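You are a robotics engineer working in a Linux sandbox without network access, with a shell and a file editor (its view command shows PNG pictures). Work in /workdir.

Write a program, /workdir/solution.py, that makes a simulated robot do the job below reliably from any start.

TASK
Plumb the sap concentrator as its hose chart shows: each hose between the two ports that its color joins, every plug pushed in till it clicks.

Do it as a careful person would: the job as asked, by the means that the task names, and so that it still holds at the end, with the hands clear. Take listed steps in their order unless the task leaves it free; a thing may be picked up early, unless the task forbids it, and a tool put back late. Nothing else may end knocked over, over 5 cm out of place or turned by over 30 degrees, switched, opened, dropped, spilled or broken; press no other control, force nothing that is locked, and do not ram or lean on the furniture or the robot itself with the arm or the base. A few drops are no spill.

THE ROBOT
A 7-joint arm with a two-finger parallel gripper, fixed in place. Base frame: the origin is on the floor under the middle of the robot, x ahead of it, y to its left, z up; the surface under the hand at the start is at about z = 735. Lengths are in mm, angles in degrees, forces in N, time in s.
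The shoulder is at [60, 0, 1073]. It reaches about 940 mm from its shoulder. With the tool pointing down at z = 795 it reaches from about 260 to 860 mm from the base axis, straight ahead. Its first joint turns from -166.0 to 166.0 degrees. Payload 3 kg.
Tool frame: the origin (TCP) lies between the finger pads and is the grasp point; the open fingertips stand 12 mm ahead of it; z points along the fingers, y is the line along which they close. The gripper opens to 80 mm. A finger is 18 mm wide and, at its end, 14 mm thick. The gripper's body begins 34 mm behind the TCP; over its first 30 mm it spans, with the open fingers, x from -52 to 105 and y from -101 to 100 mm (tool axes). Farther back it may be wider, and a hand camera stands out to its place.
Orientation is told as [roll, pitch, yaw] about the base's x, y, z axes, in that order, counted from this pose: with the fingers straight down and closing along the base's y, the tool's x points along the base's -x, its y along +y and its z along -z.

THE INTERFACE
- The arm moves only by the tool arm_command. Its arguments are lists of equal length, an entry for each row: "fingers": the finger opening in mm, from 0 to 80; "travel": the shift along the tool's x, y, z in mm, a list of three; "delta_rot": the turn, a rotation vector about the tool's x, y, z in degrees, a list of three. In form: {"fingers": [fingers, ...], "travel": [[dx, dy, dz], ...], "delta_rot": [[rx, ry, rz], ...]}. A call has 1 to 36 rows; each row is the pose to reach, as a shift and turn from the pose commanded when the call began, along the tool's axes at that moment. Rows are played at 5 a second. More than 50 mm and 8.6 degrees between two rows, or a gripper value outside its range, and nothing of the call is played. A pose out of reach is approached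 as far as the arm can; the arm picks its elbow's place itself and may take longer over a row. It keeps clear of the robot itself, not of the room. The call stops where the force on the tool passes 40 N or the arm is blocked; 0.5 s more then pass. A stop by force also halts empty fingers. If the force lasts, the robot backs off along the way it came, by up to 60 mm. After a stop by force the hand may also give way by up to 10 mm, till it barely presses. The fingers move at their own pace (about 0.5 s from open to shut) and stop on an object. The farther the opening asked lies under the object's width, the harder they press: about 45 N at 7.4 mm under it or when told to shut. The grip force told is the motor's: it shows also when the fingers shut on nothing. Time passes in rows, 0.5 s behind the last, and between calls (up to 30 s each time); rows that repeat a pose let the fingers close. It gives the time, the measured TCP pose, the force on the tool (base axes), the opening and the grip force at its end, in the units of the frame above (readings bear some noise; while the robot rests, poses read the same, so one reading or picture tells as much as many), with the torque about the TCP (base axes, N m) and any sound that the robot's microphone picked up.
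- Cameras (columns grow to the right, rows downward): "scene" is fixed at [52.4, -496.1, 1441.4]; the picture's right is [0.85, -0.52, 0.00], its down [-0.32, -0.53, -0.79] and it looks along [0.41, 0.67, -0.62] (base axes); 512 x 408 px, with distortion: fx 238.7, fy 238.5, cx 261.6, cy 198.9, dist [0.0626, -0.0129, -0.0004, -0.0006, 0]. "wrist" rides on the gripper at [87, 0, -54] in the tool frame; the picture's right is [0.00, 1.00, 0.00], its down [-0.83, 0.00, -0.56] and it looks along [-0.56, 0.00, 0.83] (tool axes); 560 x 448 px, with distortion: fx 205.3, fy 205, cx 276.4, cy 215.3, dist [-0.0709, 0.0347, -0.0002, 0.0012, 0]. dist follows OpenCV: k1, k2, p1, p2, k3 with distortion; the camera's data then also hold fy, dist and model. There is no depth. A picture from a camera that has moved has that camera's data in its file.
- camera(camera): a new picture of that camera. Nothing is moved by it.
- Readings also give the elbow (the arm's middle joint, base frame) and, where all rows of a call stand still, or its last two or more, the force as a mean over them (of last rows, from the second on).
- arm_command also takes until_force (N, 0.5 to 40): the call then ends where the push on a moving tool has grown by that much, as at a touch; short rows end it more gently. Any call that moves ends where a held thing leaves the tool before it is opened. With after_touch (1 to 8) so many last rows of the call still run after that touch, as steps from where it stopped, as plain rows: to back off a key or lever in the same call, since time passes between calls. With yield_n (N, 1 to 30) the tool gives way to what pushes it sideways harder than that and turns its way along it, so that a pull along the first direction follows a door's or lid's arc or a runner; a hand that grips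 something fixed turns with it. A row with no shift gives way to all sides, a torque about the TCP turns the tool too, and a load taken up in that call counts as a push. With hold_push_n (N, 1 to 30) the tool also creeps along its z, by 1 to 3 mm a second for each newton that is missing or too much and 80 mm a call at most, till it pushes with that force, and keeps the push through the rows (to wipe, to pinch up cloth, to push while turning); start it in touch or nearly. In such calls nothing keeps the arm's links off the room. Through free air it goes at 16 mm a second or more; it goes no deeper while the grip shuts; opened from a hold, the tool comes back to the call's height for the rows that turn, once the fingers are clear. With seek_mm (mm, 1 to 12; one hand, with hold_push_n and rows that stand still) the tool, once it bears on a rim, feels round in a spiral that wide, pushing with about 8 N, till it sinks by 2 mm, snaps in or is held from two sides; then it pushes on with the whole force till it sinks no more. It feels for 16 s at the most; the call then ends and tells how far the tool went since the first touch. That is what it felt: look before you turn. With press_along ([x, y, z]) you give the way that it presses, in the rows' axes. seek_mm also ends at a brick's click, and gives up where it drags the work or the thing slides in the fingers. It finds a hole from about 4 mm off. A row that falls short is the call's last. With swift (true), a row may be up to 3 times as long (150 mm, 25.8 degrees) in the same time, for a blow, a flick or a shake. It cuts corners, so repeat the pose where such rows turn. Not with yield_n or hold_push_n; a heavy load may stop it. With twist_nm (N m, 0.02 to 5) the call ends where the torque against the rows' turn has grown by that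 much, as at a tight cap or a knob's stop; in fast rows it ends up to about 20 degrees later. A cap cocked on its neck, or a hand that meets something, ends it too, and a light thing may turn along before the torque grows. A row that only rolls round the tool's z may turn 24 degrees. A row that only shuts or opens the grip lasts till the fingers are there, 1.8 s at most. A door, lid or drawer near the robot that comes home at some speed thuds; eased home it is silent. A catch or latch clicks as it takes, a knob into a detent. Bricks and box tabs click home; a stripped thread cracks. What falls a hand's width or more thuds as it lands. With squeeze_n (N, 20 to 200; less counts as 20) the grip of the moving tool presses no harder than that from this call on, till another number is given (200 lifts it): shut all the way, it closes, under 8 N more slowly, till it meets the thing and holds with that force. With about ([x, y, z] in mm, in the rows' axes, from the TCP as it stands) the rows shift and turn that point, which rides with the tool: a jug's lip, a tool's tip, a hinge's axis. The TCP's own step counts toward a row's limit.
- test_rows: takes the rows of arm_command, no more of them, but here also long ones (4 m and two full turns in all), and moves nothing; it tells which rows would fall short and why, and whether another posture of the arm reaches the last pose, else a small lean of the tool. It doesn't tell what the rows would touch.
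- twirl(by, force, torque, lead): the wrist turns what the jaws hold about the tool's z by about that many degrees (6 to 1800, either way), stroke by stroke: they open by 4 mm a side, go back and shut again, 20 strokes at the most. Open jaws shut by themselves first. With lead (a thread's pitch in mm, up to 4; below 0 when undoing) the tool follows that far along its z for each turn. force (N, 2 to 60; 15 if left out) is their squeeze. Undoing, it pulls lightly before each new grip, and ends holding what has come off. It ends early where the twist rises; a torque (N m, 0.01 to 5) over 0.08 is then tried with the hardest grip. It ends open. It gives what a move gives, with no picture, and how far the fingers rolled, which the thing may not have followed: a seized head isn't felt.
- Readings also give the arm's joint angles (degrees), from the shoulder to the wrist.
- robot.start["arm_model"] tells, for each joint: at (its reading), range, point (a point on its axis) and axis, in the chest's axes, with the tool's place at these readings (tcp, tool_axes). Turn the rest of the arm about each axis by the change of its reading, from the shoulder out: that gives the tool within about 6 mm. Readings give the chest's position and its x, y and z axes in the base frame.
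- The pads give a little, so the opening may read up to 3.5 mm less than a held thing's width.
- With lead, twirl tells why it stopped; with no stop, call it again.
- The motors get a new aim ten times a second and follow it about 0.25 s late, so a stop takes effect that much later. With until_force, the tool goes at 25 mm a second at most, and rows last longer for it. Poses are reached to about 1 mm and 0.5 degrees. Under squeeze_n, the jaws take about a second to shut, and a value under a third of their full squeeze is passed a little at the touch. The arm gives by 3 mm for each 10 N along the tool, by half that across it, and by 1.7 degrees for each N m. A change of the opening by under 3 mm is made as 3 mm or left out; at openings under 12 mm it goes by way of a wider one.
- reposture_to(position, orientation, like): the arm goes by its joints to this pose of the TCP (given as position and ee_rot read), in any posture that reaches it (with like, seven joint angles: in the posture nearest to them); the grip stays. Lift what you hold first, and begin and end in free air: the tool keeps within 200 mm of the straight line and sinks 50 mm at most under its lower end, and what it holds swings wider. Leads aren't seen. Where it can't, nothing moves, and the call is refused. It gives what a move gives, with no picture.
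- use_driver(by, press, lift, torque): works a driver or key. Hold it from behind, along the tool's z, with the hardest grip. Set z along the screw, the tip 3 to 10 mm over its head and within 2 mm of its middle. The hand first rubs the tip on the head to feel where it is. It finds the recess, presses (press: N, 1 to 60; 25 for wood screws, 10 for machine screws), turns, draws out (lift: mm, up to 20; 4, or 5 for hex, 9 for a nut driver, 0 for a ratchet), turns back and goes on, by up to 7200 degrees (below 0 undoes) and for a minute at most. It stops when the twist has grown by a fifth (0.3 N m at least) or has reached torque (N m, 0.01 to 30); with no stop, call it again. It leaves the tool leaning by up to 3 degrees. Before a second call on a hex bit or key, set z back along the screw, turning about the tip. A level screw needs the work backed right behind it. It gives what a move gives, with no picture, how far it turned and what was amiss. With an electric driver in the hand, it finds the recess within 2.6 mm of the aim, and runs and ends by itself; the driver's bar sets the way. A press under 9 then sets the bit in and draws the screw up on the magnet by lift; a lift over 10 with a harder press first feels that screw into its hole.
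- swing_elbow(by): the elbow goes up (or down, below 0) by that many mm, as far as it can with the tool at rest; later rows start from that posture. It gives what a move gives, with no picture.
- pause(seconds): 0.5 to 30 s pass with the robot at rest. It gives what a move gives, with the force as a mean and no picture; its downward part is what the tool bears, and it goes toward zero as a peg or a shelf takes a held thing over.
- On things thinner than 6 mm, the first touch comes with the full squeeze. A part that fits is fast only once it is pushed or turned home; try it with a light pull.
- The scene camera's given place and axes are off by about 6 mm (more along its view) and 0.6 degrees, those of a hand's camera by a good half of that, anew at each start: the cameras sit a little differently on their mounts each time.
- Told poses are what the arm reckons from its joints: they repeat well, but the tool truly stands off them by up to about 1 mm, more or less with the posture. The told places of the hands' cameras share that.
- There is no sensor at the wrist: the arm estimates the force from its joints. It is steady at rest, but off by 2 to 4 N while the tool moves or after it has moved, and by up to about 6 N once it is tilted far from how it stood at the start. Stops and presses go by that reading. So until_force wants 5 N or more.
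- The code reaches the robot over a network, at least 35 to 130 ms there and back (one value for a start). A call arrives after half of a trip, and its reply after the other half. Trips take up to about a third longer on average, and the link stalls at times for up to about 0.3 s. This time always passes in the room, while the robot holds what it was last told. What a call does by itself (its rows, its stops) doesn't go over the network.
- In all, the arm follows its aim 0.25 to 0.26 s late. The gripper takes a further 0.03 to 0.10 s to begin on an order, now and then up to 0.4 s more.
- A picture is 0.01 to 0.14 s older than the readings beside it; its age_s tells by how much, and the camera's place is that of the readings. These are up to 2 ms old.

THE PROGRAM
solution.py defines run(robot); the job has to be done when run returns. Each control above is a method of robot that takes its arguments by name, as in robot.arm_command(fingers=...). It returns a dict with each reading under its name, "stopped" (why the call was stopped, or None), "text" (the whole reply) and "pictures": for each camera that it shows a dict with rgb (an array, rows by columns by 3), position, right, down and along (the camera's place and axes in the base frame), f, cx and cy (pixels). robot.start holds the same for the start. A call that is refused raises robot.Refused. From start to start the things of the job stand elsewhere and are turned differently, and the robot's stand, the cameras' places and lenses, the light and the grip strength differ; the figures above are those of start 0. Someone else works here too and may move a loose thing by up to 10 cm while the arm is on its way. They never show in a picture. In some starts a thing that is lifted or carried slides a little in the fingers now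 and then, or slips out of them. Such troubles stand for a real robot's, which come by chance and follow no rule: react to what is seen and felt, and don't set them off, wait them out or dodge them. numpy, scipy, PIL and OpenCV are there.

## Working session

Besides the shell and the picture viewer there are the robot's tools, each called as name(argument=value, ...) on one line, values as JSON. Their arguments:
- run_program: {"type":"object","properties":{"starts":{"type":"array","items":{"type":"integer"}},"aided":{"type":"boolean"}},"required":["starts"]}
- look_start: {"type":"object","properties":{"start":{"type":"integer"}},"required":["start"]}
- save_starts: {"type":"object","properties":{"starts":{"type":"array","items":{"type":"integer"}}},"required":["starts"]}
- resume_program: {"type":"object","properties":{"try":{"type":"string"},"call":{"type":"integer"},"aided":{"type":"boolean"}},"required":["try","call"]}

Start 0 reads:
clock: 0.0
position: [456.9, 184.5, 1008.4]
ee_rot: [0.0, 0.0, 0.1]
wrist_force: [0.0, 0.0, 0.0]
moment: [0.0, 0.0, 0.0]
width: 80.0
finger_force: 0.1
joint angles: [24.3, -14.2, 0.6, 144.3, 0.2, 49.9, 24.7]
elbow: [62.0, 2.0, 1400.0]
chest position: [-0.0, -0.0, 1073.1]
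chest axes: [[1.0, 0.0, 0.0], [0.0, 1.0, 0.0], [0.0, 0.0, 1.0]]
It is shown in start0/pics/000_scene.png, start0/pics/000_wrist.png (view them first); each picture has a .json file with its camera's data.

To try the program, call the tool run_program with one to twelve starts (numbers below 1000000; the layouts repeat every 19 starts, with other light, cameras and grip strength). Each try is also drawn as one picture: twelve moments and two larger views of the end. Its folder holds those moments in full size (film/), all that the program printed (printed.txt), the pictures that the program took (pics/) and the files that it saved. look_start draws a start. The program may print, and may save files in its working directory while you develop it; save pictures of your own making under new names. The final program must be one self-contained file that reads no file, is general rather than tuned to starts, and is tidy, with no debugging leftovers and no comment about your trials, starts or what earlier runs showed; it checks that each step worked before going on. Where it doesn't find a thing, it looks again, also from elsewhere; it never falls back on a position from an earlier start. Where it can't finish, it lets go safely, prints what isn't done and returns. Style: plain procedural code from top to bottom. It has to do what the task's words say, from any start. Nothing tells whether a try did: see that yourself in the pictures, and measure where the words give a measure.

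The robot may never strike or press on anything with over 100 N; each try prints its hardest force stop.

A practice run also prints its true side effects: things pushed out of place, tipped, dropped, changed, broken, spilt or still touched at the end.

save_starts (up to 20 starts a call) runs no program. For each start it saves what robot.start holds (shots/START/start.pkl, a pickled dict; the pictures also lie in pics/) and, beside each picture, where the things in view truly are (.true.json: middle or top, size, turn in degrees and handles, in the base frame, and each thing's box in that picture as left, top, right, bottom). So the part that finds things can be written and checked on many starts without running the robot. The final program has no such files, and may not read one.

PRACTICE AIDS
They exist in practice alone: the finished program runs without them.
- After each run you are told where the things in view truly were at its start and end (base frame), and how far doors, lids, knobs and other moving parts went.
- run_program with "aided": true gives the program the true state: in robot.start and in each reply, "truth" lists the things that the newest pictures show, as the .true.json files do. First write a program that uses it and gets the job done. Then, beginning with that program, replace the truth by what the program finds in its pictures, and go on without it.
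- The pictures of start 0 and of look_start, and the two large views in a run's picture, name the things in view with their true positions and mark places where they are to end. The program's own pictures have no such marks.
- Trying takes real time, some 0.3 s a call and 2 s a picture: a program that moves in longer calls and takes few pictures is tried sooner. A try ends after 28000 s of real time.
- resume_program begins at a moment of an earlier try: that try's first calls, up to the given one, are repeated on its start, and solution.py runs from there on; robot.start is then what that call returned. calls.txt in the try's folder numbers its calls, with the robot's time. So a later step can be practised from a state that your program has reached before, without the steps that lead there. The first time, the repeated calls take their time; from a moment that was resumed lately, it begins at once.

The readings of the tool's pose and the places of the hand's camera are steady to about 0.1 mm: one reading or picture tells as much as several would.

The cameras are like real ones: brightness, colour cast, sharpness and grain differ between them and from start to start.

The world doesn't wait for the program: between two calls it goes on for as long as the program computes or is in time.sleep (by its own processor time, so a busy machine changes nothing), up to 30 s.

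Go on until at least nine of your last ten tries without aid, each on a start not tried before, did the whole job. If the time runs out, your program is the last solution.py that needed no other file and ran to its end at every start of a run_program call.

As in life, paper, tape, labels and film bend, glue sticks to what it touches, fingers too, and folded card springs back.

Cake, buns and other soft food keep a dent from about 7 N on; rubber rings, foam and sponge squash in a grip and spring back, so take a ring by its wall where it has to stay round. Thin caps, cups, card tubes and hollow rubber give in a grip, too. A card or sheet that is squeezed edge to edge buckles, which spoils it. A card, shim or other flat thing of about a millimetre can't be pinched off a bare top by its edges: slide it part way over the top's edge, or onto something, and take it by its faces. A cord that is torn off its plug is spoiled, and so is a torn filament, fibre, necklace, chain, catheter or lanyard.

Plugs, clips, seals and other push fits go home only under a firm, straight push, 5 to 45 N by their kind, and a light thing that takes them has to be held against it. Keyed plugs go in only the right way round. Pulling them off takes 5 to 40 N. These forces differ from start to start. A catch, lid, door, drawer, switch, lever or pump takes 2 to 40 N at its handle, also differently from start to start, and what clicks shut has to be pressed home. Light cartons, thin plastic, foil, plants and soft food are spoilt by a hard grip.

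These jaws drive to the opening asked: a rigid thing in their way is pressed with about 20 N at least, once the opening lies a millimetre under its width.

```bash
cd /workdir; ls -laR . | head -50; for f in start0/pics/*.json; do echo $f; cat $f; echo; done; nproc; free -g; python3 -V
```

```text
.:
total 16
drwxr-xr-x  4 agent agent 4096 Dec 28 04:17 .
drwxr-xr-x 22 root  root  4096 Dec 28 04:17 ..
drwxr-xr-x  2 agent agent 4096 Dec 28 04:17 pics
drwxr-xr-x  3 agent agent 4096 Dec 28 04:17 start0

./pics:
total 8
drwxr-xr-x 2 agent agent 4096 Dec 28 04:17 .
drwxr-xr-x 4 agent agent 4096 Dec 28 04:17 ..

./start0:
total 12
drwxr-xr-x 3 agent agent 4096 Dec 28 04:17 .
drwxr-xr-x 4 agent agent 4096 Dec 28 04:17 ..
drwxr-xr-x 2 agent agent 4096 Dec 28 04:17 pics

./start0/pics:
total 720
drwxr-xr-x 2 agent agent   4096 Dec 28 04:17 .
drwxr-xr-x 3 agent agent   4096 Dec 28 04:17 ..
-rw-r--r-- 1 agent agent    276 Jan  1  1970 000_scene.json
-rw-r--r-- 1 agent agent 358976 Jan  1  1970 000_scene.png
-rw-r--r-- 1 agent agent    270 Jan  1  1970 000_wrist.json
-rw-r--r-- 1 agent agent 358629 Jan  1  1970 000_wrist.png
start0/pics/000_scene.json
{"position": [52.4, -496.1, 1441.4], "right": [0.8514, -0.5245, 0.0], "down": [-0.3237, -0.5255, -0.7868], "along": [0.4126, 0.6699, -0.6172], "f": 238.7, "cx": 261.6, "cy": 198.9, "fy": 238.5, "dist": [0.0626, -0.0129, -0.0004, -0.0006, 0], "model": "radial", "age_s": 0.094}
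start0/pics/000_wrist.json
{"position": [370.2, 185.0, 1062.3], "right": [-0.0018, 1.0, -0.0012], "down": [0.8269, 0.0021, 0.5624], "along": [0.5624, 0.0, -0.8269], "f": 205.3, "cx": 276.4, "cy": 215.3, "fy": 205.0, "dist": [-0.0709, 0.0347, -0.0002, 0.0012, 0], "model": "radial", "age_s": 0.089}
2
               total        used        free      shared  buff/cache   available
Mem:               3           0           3           0           0           3
Swap:              0           0           0
Python 3.13.15
```

View /workdir/start0/pics/000_scene.png

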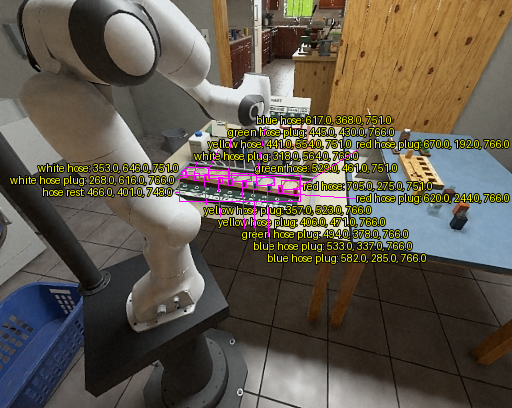

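View /workdir/start0/pics/000_wrist.png

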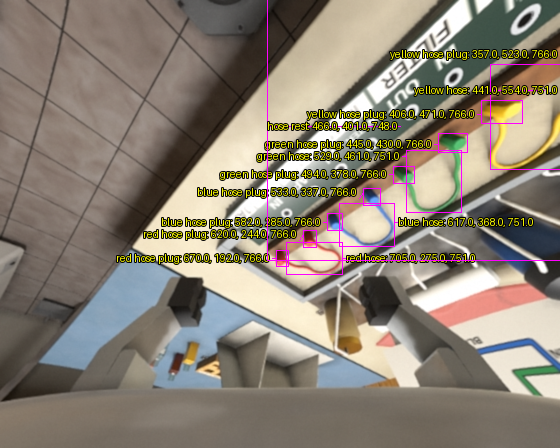

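save_starts(starts=[0,1,2,3,4,5,6,7,8,9,10,11,12,13,14,15,16,17,18])

```text
shots/0: start.pkl, pics/000_scene.true.json, pics/000_wrist.true.json
shots/1: start.pkl, pics/000_scene.true.json, pics/000_wrist.true.json
shots/2: start.pkl, pics/000_scene.true.json, pics/000_wrist.true.json
shots/3: start.pkl, pics/000_scene.true.json, pics/000_wrist.true.json
shots/4: start.pkl, pics/000_scene.true.json, pics/000_wrist.true.json
shots/5: start.pkl, pics/000_scene.true.json, pics/000_wrist.true.json
shots/6: start.pkl, pics/000_scene.true.json, pics/000_wrist.true.json
shots/7: start.pkl, pics/000_scene.true.json, pics/000_wrist.true.json
shots/8: start.pkl, pics/000_scene.true.json, pics/000_wrist.true.json
shots/9: start.pkl, pics/000_scene.true.json, pics/000_wrist.true.json
shots/10: start.pkl, pics/000_scene.true.json, pics/000_wrist.true.json
shots/11: start.pkl, pics/000_scene.true.json, pics/000_wrist.true.json
shots/12: start.pkl, pics/000_scene.true.json, pics/000_wrist.true.json
shots/13: start.pkl, pics/000_scene.true.json, pics/000_wrist.true.json
shots/14: start.pkl, pics/000_scene.true.json, pics/000_wrist.true.json
shots/15: start.pkl, pics/000_scene.true.json, pics/000_wrist.true.json
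shots/16: start.pkl, pics/000_scene.true.json, pics/000_wrist.true.json
shots/17: start.pkl, pics/000_scene.true.json, pics/000_wrist.true.json
shots/18: start.pkl, pics/000_scene.true.json, pics/000_wrist.true.json
```

look_start(start=1)

```text
clock: 0.0
position: [200.9, 400.8, 1040.5]
ee_rot: [0.0, 0.0, -0.1]
wrist_force: [0.0, 0.0, 0.0]
moment: [0.0, 0.0, 0.0]
width: 79.9
finger_force: 0.1
joint angles: [69.3, -19.1, 1.3, 143.9, 0.5, 55.2, 70.3]
elbow: [49.1, -22.9, 1399.0]
chest position: [-0.1, -0.1, 1072.9]
chest axes: [[1.0, -0.0002, 0.0], [0.0002, 1.0, 0.0], [0.0, 0.0, 1.0]]
pictures: runs/002_start1/pics/000_scene.png, runs/002_start1/pics/000_wrist.png
```

```bash
cd /workdir; ls -R shots/0 runs; python3 -c "
import pickle,json
d=pickle.load(open('shots/0/start.pkl','rb'))
for k,v in d.items():
    if k=='pictures':
        for c,p in v.items():
            print(c,{a:(b if a!='rgb' else b.shape) for a,b in p.items()})
    else: print(k,repr(v))
"; cat shots/0/pics/000_scene.true.json; echo; cat shots/0/pics/000_wrist.true.json
```

```text
runs:
002_start1

runs/002_start1:
pics

runs/002_start1/pics:
000_scene.json
000_scene.png
000_wrist.json
000_wrist.png

shots/0:
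pics
start.pkl

shots/0/pics:
000_scene.json
000_scene.png
000_scene.true.json
000_wrist.json
000_wrist.png
000_wrist.true.json
stopped None
text 'clock: 0.0\nposition: [456.9, 184.5, 1008.4]\nee_rot: [0.0, 0.0, 0.1]\nwrist_force: [0.0, 0.0, 0.0]\nmoment: [0.0, 0.0, 0.0]\nwidth: 80.0\nfinger_force: 0.1\njoint angles: [24.3, -14.2, 0.6, 144.3, 0.2, 49.9, 24.7]\nelbow: [62.0, 2.0, 1400.0]\nchest position: [-0.0, -0.0, 1073.1]\nchest axes: [[1.0, 0.0, 0.0], [0.0, 1.0, 0.0], [0.0, 0.0, 1.0]]'
clock 0.0
position [456.9, 184.5, 1008.4]
ee_rot [0.0, 0.0, 0.1]
wrist_force [0.0, 0.0, 0.0]
moment [0.0, 0.0, 0.0]
width 80.0
finger_force 0.1
joint angles [24.3, -14.2, 0.6, 144.3, 0.2, 49.9, 24.7]
elbow [62.0, 2.0, 1400.0]
chest position [-0.0, -0.0, 1073.1]
chest axes [[1.0, 0.0, 0.0], [0.0, 1.0, 0.0], [0.0, 0.0, 1.0]]
scene {'position': array([  52.4, -496.1, 1441.4]), 'right': array([ 0.8514, -0.5245,  0.    ]), 'down': array([-0.3237, -0.5255, -0.7868]), 'along': array([ 0.4126,  0.6699, -0.6172]), 'f': 238.7, 'cx': 261.6, 'cy': 198.9, 'fy': 238.5, 'dist': array([ 0.0626, -0.0129, -0.0004, -0.0006,  0.    ]), 'model': 'radial', 'age_s': 0.094, 'rgb': (408, 512, 3)}
wrist {'position': array([ 370.2,  185. , 1062.3]), 'right': array([-0.0018,  1.    , -0.0012]), 'down': array([0.8269, 0.0021, 0.5624]), 'along': array([ 0.5624,  0.    , -0.8269]), 'f': 205.3, 'cx': 276.4, 'cy': 215.3, 'fy': 205.0, 'dist': array([-0.0709,  0.0347, -0.0002,  0.0012,  0.    ]), 'model': 'radial', 'age_s': 0.089, 'rgb': (448, 560, 3)}
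arm_model {'at': [24.28, -14.17, 0.63, 144.26, 0.21, 49.9, 24.71], 'range': [[-164.0, 164.0], [-99.0, 99.0], [-164.0, 164.0], [6.0, 174.0], [-164.0, 164.0], [-33.0, 179.0], [-209.0, 119.0]], 'point': [[60.0, 0.0, 0.0], [60.0, 0.0, 0.0], [-10.5, -31.8, 306.4], [62.0, 1.9, 326.6], [376.9, 147.5, 142.4], [376.9, 147.5, 142.4], [456.8, 184.4, 35.4]], 'axis': [[0.0, 0.0, 1.0], [-0.4113, 0.9115, 0.0], [-0.2231, -0.1007, 0.9696], [-0.421, 0.907, -0.0027], [0.6946, 0.3205, -0.644], [-0.4189, 0.908, 0.0001], [0.0001, 0.0002, -1.0]], 'slides': [False, False, False, False, False, False, False], 'tcp': [456.8, 184.4, -64.6], 'tool_axes': [[-1.0, -0.001, -0.0001], [-0.001, 1.0, 0.0002], [0.0001, 0.0002, -1.0]]}
{"time_s": 0.0, "things": [{"name": "white hose", "centre": [353.0, 646.0, 751.0], "corners": [[277.0, 625.0, 773.0], [327.0, 571.0, 773.0], [405.0, 654.0, 738.0], [371.0, 698.0, 738.0]], "top_z": 774.0, "box": [185, 167, 208, 175]}, {"name": "white hose plug", "centre": [268.0, 616.0, 766.0], "size": [17.0, 26.0, 50.0], "yaw": -46.0, "tilt": 1, "foot_top_z": [741.0, 791.0], "box": [181, 171, 186, 177]}, {"name": "white hose plug", "centre": [318.0, 564.0, 766.0], "size": [17.0, 26.0, 50.0], "yaw": -48.0, "tilt": 1, "foot_top_z": [741.0, 791.0], "box": [194, 173, 199, 180]}, {"name": "yellow hose", "centre": [441.0, 554.0, 751.0], "corners": [[366.0, 532.0, 773.0], [415.0, 479.0, 773.0], [494.0, 570.0, 738.0], [460.0, 605.0, 738.0]], "top_z": 773.0, "box": [208, 170, 229, 178]}, {"name": "yellow hose plug", "centre": [357.0, 523.0, 766.0], "size": [17.0, 26.0, 50.0], "yaw": -46.0, "tilt": 0, "foot_top_z": [741.0, 791.0], "box": [204, 174, 209, 181]}, {"name": "yellow hose plug", "centre": [406.0, 471.0, 766.0], "size": [17.0, 26.0, 50.0], "yaw": -47.0, "tilt": 0, "foot_top_z":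 [741.0, 791.0], "box": [218, 177, 222, 183]}, {"name": "green hose", "centre": [529.0, 461.0, 751.0], "corners": [[453.0, 439.0, 773.0], [503.0, 386.0, 773.0], [581.0, 477.0, 738.0], [548.0, 513.0, 738.0]], "top_z": 773.0, "box": [231, 173, 251, 181]}, {"name": "green hose plug", "centre": [445.0, 430.0, 766.0], "size": [17.0, 26.0, 50.0], "yaw": -47.0, "tilt": 0, "foot_top_z": [741.0, 791.0], "box": [228, 178, 232, 185]}, {"name": "green hose plug", "centre": [494.0, 378.0, 766.0], "size": [17.0, 26.0, 50.0], "yaw": -47.0, "tilt": 0, "foot_top_z": [741.0, 791.0], "box": [242, 180, 246, 187]}, {"name": "blue hose", "centre": [617.0, 368.0, 751.0], "corners": [[541.0, 346.0, 773.0], [591.0, 293.0, 773.0], [669.0, 376.0, 738.0], [636.0, 420.0, 738.0]], "top_z": 773.0, "box": [256, 177, 274, 185]}, {"name": "blue hose plug", "centre": [533.0, 337.0, 766.0], "size": [17.0, 26.0, 50.0], "yaw": -47.0, "tilt": 0, "foot_top_z": [741.0, 791.0], "box": [253, 181, 257, 189]}, {"name": "blue hose plug", "centre": [582.0, 285.0, 766.0], "size": [17.0, 26.0, 50.0], "yaw": -47.0, "tilt": 0, "foot_top_z": [741.0, 791.0], "box": [267, 184, 271, 191]}, {"name": "red hose", "centre": [705.0, 275.0, 751.0], "corners": [[629.0, 253.0, 773.0], [679.0, 200.0, 773.0], [757.0, 283.0, 738.0], [724.0, 327.0, 738.0]], "top_z": 773.0, "box": [281, 180, 299, 189]}, {"name": "red hose plug", "centre": [620.0, 244.0, 766.0], "size": [17.0, 26.0, 50.0], "yaw": -47.0, "tilt": 0, "foot_top_z": [741.0, 791.0], "box": [278, 185, 282, 193]}, {"name": "red hose plug", "centre": [670.0, 192.0, 766.0], "size": [17.0, 26.0, 50.0], "yaw": -47.0, "tilt": 0, "foot_top_z": [741.0, 791.0], "box": [293, 188, 297, 195]}, {"name": "hose rest", "centre": [466.0, 401.0, 748.0], "size": [624.0, 36.0, 26.0], "yaw": -47.0,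 "tilt": 0, "foot_top_z": [735.0, 761.0], "box": [179, 175, 300, 201]}]}
{"time_s": 0.0, "things": [{"name": "white hose", "centre": [353.0, 646.0, 751.0], "corners": [[277.0, 625.0, 773.0], [327.0, 571.0, 773.0], [405.0, 654.0, 738.0], [371.0, 698.0, 738.0]], "top_z": 774.0}, {"name": "white hose plug", "centre": [268.0, 616.0, 766.0], "size": [17.0, 26.0, 50.0], "yaw": -46.0, "tilt": 1, "foot_top_z": [741.0, 791.0]}, {"name": "white hose plug", "centre": [318.0, 564.0, 766.0], "size": [17.0, 26.0, 50.0], "yaw": -48.0, "tilt": 1, "foot_top_z": [741.0, 791.0]}, {"name": "yellow hose", "centre": [441.0, 554.0, 751.0], "corners": [[366.0, 532.0, 773.0], [415.0, 479.0, 773.0], [494.0, 570.0, 738.0], [460.0, 605.0, 738.0]], "top_z": 773.0, "box": [490, 64, 599, 169]}, {"name": "yellow hose plug", "centre": [357.0, 523.0, 766.0], "size": [17.0, 26.0, 50.0], "yaw": -46.0, "tilt": 0, "foot_top_z": [741.0, 791.0], "box": [565, 33, 606, 70]}, {"name": "yellow hose plug", "centre": [406.0, 471.0, 766.0], "size": [17.0, 26.0, 50.0], "yaw": -47.0, "tilt": 0, "foot_top_z": [741.0, 791.0], "box": [481, 100, 522, 123]}, {"name": "green hose", "centre": [529.0, 461.0, 751.0], "corners": [[453.0, 439.0, 773.0], [503.0, 386.0, 773.0], [581.0, 477.0, 738.0], [548.0, 513.0, 738.0]], "top_z": 773.0, "box": [406, 150, 461, 212]}, {"name": "green hose plug", "centre": [445.0, 430.0, 766.0], "size": [17.0, 26.0, 50.0], "yaw": -47.0, "tilt": 0, "foot_top_z": [741.0, 791.0], "box": [438, 133, 467, 152]}, {"name": "green hose plug", "centre": [494.0, 378.0, 766.0], "size": [17.0, 26.0, 50.0], "yaw": -47.0, "tilt": 0, "foot_top_z": [741.0, 791.0], "box": [393, 166, 414, 183]}, {"name": "blue hose", "centre": [617.0, 368.0, 751.0], "corners": [[541.0, 346.0, 773.0], [591.0, 293.0, 773.0], [669.0, 376.0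, 738.0], [636.0, 420.0, 738.0]], "top_z": 773.0, "box": [339, 203, 394, 246]}, {"name": "blue hose plug", "centre": [533.0, 337.0, 766.0], "size": [17.0, 26.0, 50.0], "yaw": -47.0, "tilt": 0, "foot_top_z": [741.0, 791.0], "box": [363, 188, 380, 205]}, {"name": "blue hose plug", "centre": [582.0, 285.0, 766.0], "size": [17.0, 26.0, 50.0], "yaw": -47.0, "tilt": 0, "foot_top_z": [741.0, 791.0], "box": [327, 213, 342, 230]}, {"name": "red hose", "centre": [705.0, 275.0, 751.0], "corners": [[629.0, 253.0, 773.0], [679.0, 200.0, 773.0], [757.0, 283.0, 738.0], [724.0, 327.0, 738.0]], "top_z": 773.0, "box": [286, 242, 342, 274]}, {"name": "red hose plug", "centre": [620.0, 244.0, 766.0], "size": [17.0, 26.0, 50.0], "yaw": -47.0, "tilt": 0, "foot_top_z": [741.0, 791.0], "box": [303, 230, 316, 247]}, {"name": "red hose plug", "centre": [670.0, 192.0, 766.0], "size": [17.0, 26.0, 50.0], "yaw": -47.0, "tilt": 0, "foot_top_z": [741.0, 791.0], "box": [276, 250, 288, 266]}, {"name": "hose rest", "centre": [466.0, 401.0, 748.0], "size": [624.0, 36.0, 26.0], "yaw": -47.0, "tilt": 0, "foot_top_z": [735.0, 761.0], "box": [267, -8, 618, 260]}]}
```

View /workdir/runs/002_start1/pics/000_scene.png

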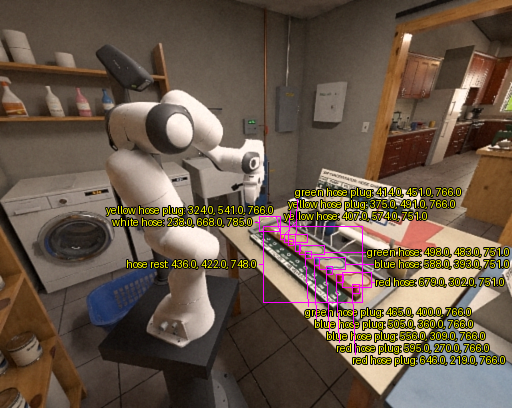

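View /workdir/runs/002_start1/pics/000_wrist.png

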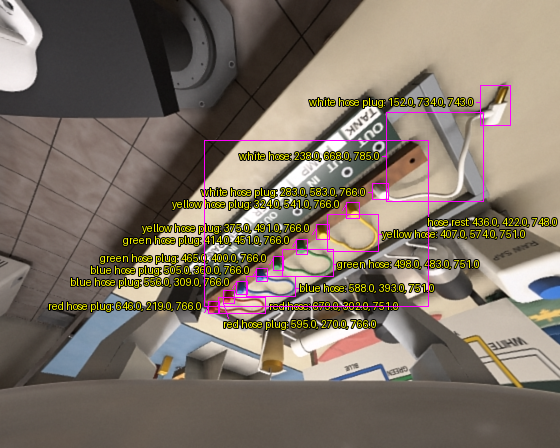

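```bash
cd /workdir; mkdir -p work; cat > work/mont.py <<'E'
import pickle,json,numpy as np,cv2
from PIL import Image
for g in range(0,19,4):
    rows=[]
    for s in range(g,min(g+4,19)):
        d=pickle.load(open(f'shots/{s}/start.pkl','rb'))
        a=d['pictures']['scene']['rgb']; b=d['pictures']['wrist']['rgb']
        im=np.zeros((448,1072,3),np.uint8); im[:a.shape[0],:a.shape[1]]=a; im[:b.shape[0],512:512+b.shape[1]]=b
        cv2.putText(im,str(s),(5,440),0,1,(255,255,0),2)
        rows.append(im)
    while len(rows)<4: rows.append(np.zeros_like(rows[0]))
    Image.fromarray(np.vstack([np.hstack(rows[:2]),np.hstack(rows[2:])])).save(f'work/m{g}.png')
for s in range(19):
    d=pickle.load(open(f'shots/{s}/start.pkl','rb'))
    print('==',s,d['position'],d['ee_rot'],d['pictures']['scene']['position'],d['pictures']['wrist']['f'],d['pictures']['wrist']['rgb'].shape)
    T={}
    for c in('scene','wrist'):
        for t in json.load(open(f'shots/{s}/pics/000_{c}.true.json'))['things']:
            T[(t['name'],tuple(t['centre']))]=t
    for t in T.values():
        if t['name'].endswith('hose'): continue
        if t.get('tilt',0)>3 or 'plug' not in t['name']:
            print({k:v for k,v in t.items() if k!='box'})
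    print([t['name'].split()[0] for t in T.values() if 'plug' in t['name']])
E
python3 work/mont.py
```

```text
== 0 [456.9, 184.5, 1008.4] [0.0, 0.0, 0.1] [  52.4 -496.1 1441.4] 205.3 (448, 560, 3)
{'name': 'hose rest', 'centre': [466.0, 401.0, 748.0], 'size': [624.0, 36.0, 26.0], 'yaw': -47.0, 'tilt': 0, 'foot_top_z': [735.0, 761.0]}
['white', 'white', 'yellow', 'yellow', 'green', 'green', 'blue', 'blue', 'red', 'red']
== 1 [200.9, 400.8, 1040.5] [0.0, 0.0, -0.1] [ 399.  -494.7 1442.7] 205.3 (448, 560, 3)
{'name': 'white hose plug', 'centre': [152.0, 734.0, 743.0], 'size': [17.0, 26.0, 50.0], 'yaw': -85.0, 'tilt': 90, 'foot_top_z': [735.0, 752.0]}
{'name': 'white hose plug', 'centre': [283.0, 583.0, 766.0], 'size': [17.0, 26.0, 50.0], 'yaw': -32.0, 'tilt': 4, 'foot_top_z': [740.0, 792.0]}
{'name': 'hose rest', 'centre': [436.0, 422.0, 748.0], 'size': [624.0, 36.0, 26.0], 'yaw': -45.0, 'tilt': 0, 'foot_top_z': [735.0, 761.0]}
['white', 'white', 'yellow', 'yellow', 'green', 'green', 'blue', 'blue', 'red', 'red']
== 2 [116.4, 435.4, 1027.1] [0.0, 0.0, -0.1] [ 400.6 -645.7 1441.1] 205.3 (448, 560, 3)
{'name': 'red hose plug', 'centre': [694.0, 141.0, 745.0], 'size': [17.0, 26.0, 50.0], 'yaw': -49.0, 'tilt': 90, 'foot_top_z': [734.0, 757.0]}
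{'name': 'hose rest', 'centre': [457.0, 392.0, 748.0], 'size': [624.0, 36.0, 26.0], 'yaw': -46.0, 'tilt': 0, 'foot_top_z': [735.0, 761.0]}
['white', 'white', 'yellow', 'yellow', 'green', 'green', 'blue', 'blue', 'red', 'red']
== 3 [183.9, 394.8, 1060.6] [0.0, 0.1, 0.0] [ 221.8 -494.9 1442.8] 205.3 (448, 560, 3)
{'name': 'hose rest', 'centre': [353.0, 503.0, 748.0], 'size': [624.0, 36.0, 26.0], 'yaw': -53.0, 'tilt': 0, 'foot_top_z': [735.0, 761.0]}
['white', 'white', 'yellow', 'yellow', 'green', 'green', 'blue', 'blue', 'red', 'red']
== 4 [49.2, 514.8, 1060.9] [0.1, 0.0, 0.0] [ 400.8 -645.6 1441.2] 205.3 (448, 560, 3)
{'name': 'white hose plug', 'centre': [244.0, 630.0, 745.0], 'size': [17.0, 26.0, 50.0], 'yaw': -160.0, 'tilt': 76, 'foot_top_z': [729.0, 762.0]}
['white', 'white', 'yellow', 'yellow', 'green', 'green', 'blue', 'blue', 'red', 'red']
== 5 [508.3, 103.8, 1008.7] [0.0, 0.0, 0.0] [  51.3  647.3 1440. ] 205.3 (448, 560, 3)
{'name': 'red hose plug', 'centre': [619.0, 283.0, 743.0], 'size': [17.0, 26.0, 50.0], 'yaw': 96.0, 'tilt': 90, 'foot_top_z': [735.0, 752.0]}
['white', 'white', 'yellow', 'yellow', 'green', 'green', 'blue', 'blue', 'red', 'red']
== 6 [420.7, 241.4, 1067.5] [0.0, 0.0, 0.0] [ 220.2 -495.8 1441. ] 205.3 (448, 560, 3)
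{'name': 'hose rest', 'centre': [509.0, 454.0, 748.0], 'size': [624.0, 36.0, 26.0], 'yaw': -44.0, 'tilt': 0, 'foot_top_z': [735.0, 761.0]}
['white', 'white', 'yellow', 'yellow', 'green', 'green', 'blue', 'blue', 'red', 'red']
== 7 [465.3, 225.5, 1003.2] [0.0, 0.0, 0.0] [ 221.9 -494.4 1284.4] 205.3 (448, 560, 3)
{'name': 'hose rest', 'centre': [521.0, 516.0, 748.0], 'size': [624.0, 36.0, 26.0], 'yaw': -46.0, 'tilt': 0, 'foot_top_z': [735.0, 761.0]}
['white', 'yellow', 'yellow', 'green', 'green', 'blue', 'blue', 'red', 'red']
== 8 [421.1, 136.3, 1049.8] [0.0, 0.0, 0.0] [ 219.9 -645.7 1441. ] 205.3 (448, 560, 3)
{'name': 'hose rest', 'centre': [538.0, 370.0, 748.0], 'size': [624.0, 36.0, 26.0], 'yaw': -42.0, 'tilt': 0, 'foot_top_z': [735.0, 761.0]}
['white', 'white', 'yellow', 'yellow', 'green', 'green', 'blue', 'blue', 'red', 'red']
== 9 [197.5, 418.6, 1066.1] [0.0, 0.0, 0.0] [ 401.1 -645.9 1441. ] 205.3 (448, 560, 3)
{'name': 'hose rest', 'centre': [498.0, 336.0, 748.0], 'size': [624.0, 36.0, 26.0], 'yaw': -41.0, 'tilt': 0, 'foot_top_z': [735.0, 761.0]}
['white', 'white', 'yellow', 'yellow', 'green', 'green', 'blue', 'blue', 'red', 'red']
== 10 [162.2, 350.3, 1023.5] [0.0, 0.0, 0.0] [ 401.1 -644.3 1444.3] 205.3 (448, 560, 3)
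{'name': 'hose rest', 'centre': [449.0, 454.0, 748.0], 'size': [624.0, 36.0, 26.0], 'yaw': -44.0, 'tilt': 0, 'foot_top_z': [735.0, 761.0]}
['white', 'white', 'yellow', 'yellow', 'green', 'green', 'blue', 'blue', 'red', 'red']
== 11 [498.2, -31.0, 1011.9] [0.0, 0.0, 0.0] [ 401.8  498.2 1439.7] 205.3 (448, 560, 3)
['white', 'white', 'yellow', 'yellow', 'green', 'green', 'blue', 'blue', 'red', 'red']
== 12 [477.1, 88.2, 1079.7] [0.0, 0.0, -0.1] [  51.  -646.  1440.8] 205.3 (448, 560, 3)
{'name': 'hose rest', 'centre': [464.0, 284.0, 748.0], 'size': [624.0, 36.0, 26.0], 'yaw': -50.0, 'tilt': 0, 'foot_top_z': [735.0, 761.0]}
['white', 'yellow', 'yellow', 'green', 'green', 'blue', 'blue', 'red', 'red']
== 13 [523.5, 52.6, 1073.1] [0.0, 0.1, 0.0] [ 400.9  646.9 1280.1] 205.3 (448, 560, 3)
['white', 'white', 'yellow', 'yellow', 'green', 'green', 'blue', 'blue', 'red', 'red']
== 14 [525.9, 48.8, 1041.0] [-0.1, 0.0, 0.1] [ 398.3 -494.5 1284.3] 205.3 (448, 560, 3)
{'name': 'white hose plug', 'centre': [318.0, 477.0, 766.0], 'size': [17.0, 26.0, 50.0], 'yaw': -20.0, 'tilt': 4, 'foot_top_z': [740.0, 792.0]}
{'name': 'hose rest', 'centre': [472.0, 316.0, 748.0], 'size': [624.0, 36.0, 26.0], 'yaw': -45.0, 'tilt': 0, 'foot_top_z': [735.0, 761.0]}
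['white', 'yellow', 'yellow', 'green', 'green', 'blue', 'blue', 'red', 'red']
== 15 [382.6, 220.5, 1054.3] [0.0, 0.0, 0.0] [ 398.4 -645.7 1441.4] 205.3 (448, 560, 3)
{'name': 'hose rest', 'centre': [540.0, 455.0, 748.0], 'size': [624.0, 36.0, 26.0], 'yaw': -41.0, 'tilt': 0, 'foot_top_z': [735.0, 761.0]}
['white', 'white', 'yellow', 'yellow', 'green', 'green', 'blue', 'blue', 'red', 'red']
== 16 [468.2, 126.4, 1013.4] [0.0, 0.0, -0.1] [ 219.9 -494.1 1284.4] 205.3 (448, 560, 3)
['yellow', 'green', 'green', 'blue', 'blue', 'red', 'red']
== 17 [122.4, 517.0, 1035.3] [0.0, 0.0, 0.0] [ 399.3 -494.8 1442.4] 205.3 (448, 560, 3)
{'name': 'hose rest', 'centre': [465.0, 519.0, 748.0], 'size': [624.0, 36.0, 26.0], 'yaw': -43.0, 'tilt': 0, 'foot_top_z': [735.0, 761.0]}
['white', 'white', 'yellow', 'yellow', 'green', 'green', 'blue', 'blue', 'red', 'red']
== 18 [436.1, -70.1, 987.3] [0.0, 0.0, 0.0] [  51.2 -646.7 1280.3] 205.3 (448, 560, 3)
{'name': 'red hose plug', 'centre': [87.0, -640.0, 745.0], 'size': [17.0, 26.0, 50.0], 'yaw': -126.0, 'tilt': 85, 'foot_top_z': [733.0, 757.0]}
{'name': 'hose rest', 'centre': [387.0, -330.0, 748.0], 'size': [624.0, 36.0, 26.0], 'yaw': -135.0, 'tilt': 0, 'foot_top_z': [735.0, 761.0]}
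['white', 'white', 'yellow', 'yellow', 'green', 'green', 'blue', 'blue', 'red', 'red']
```

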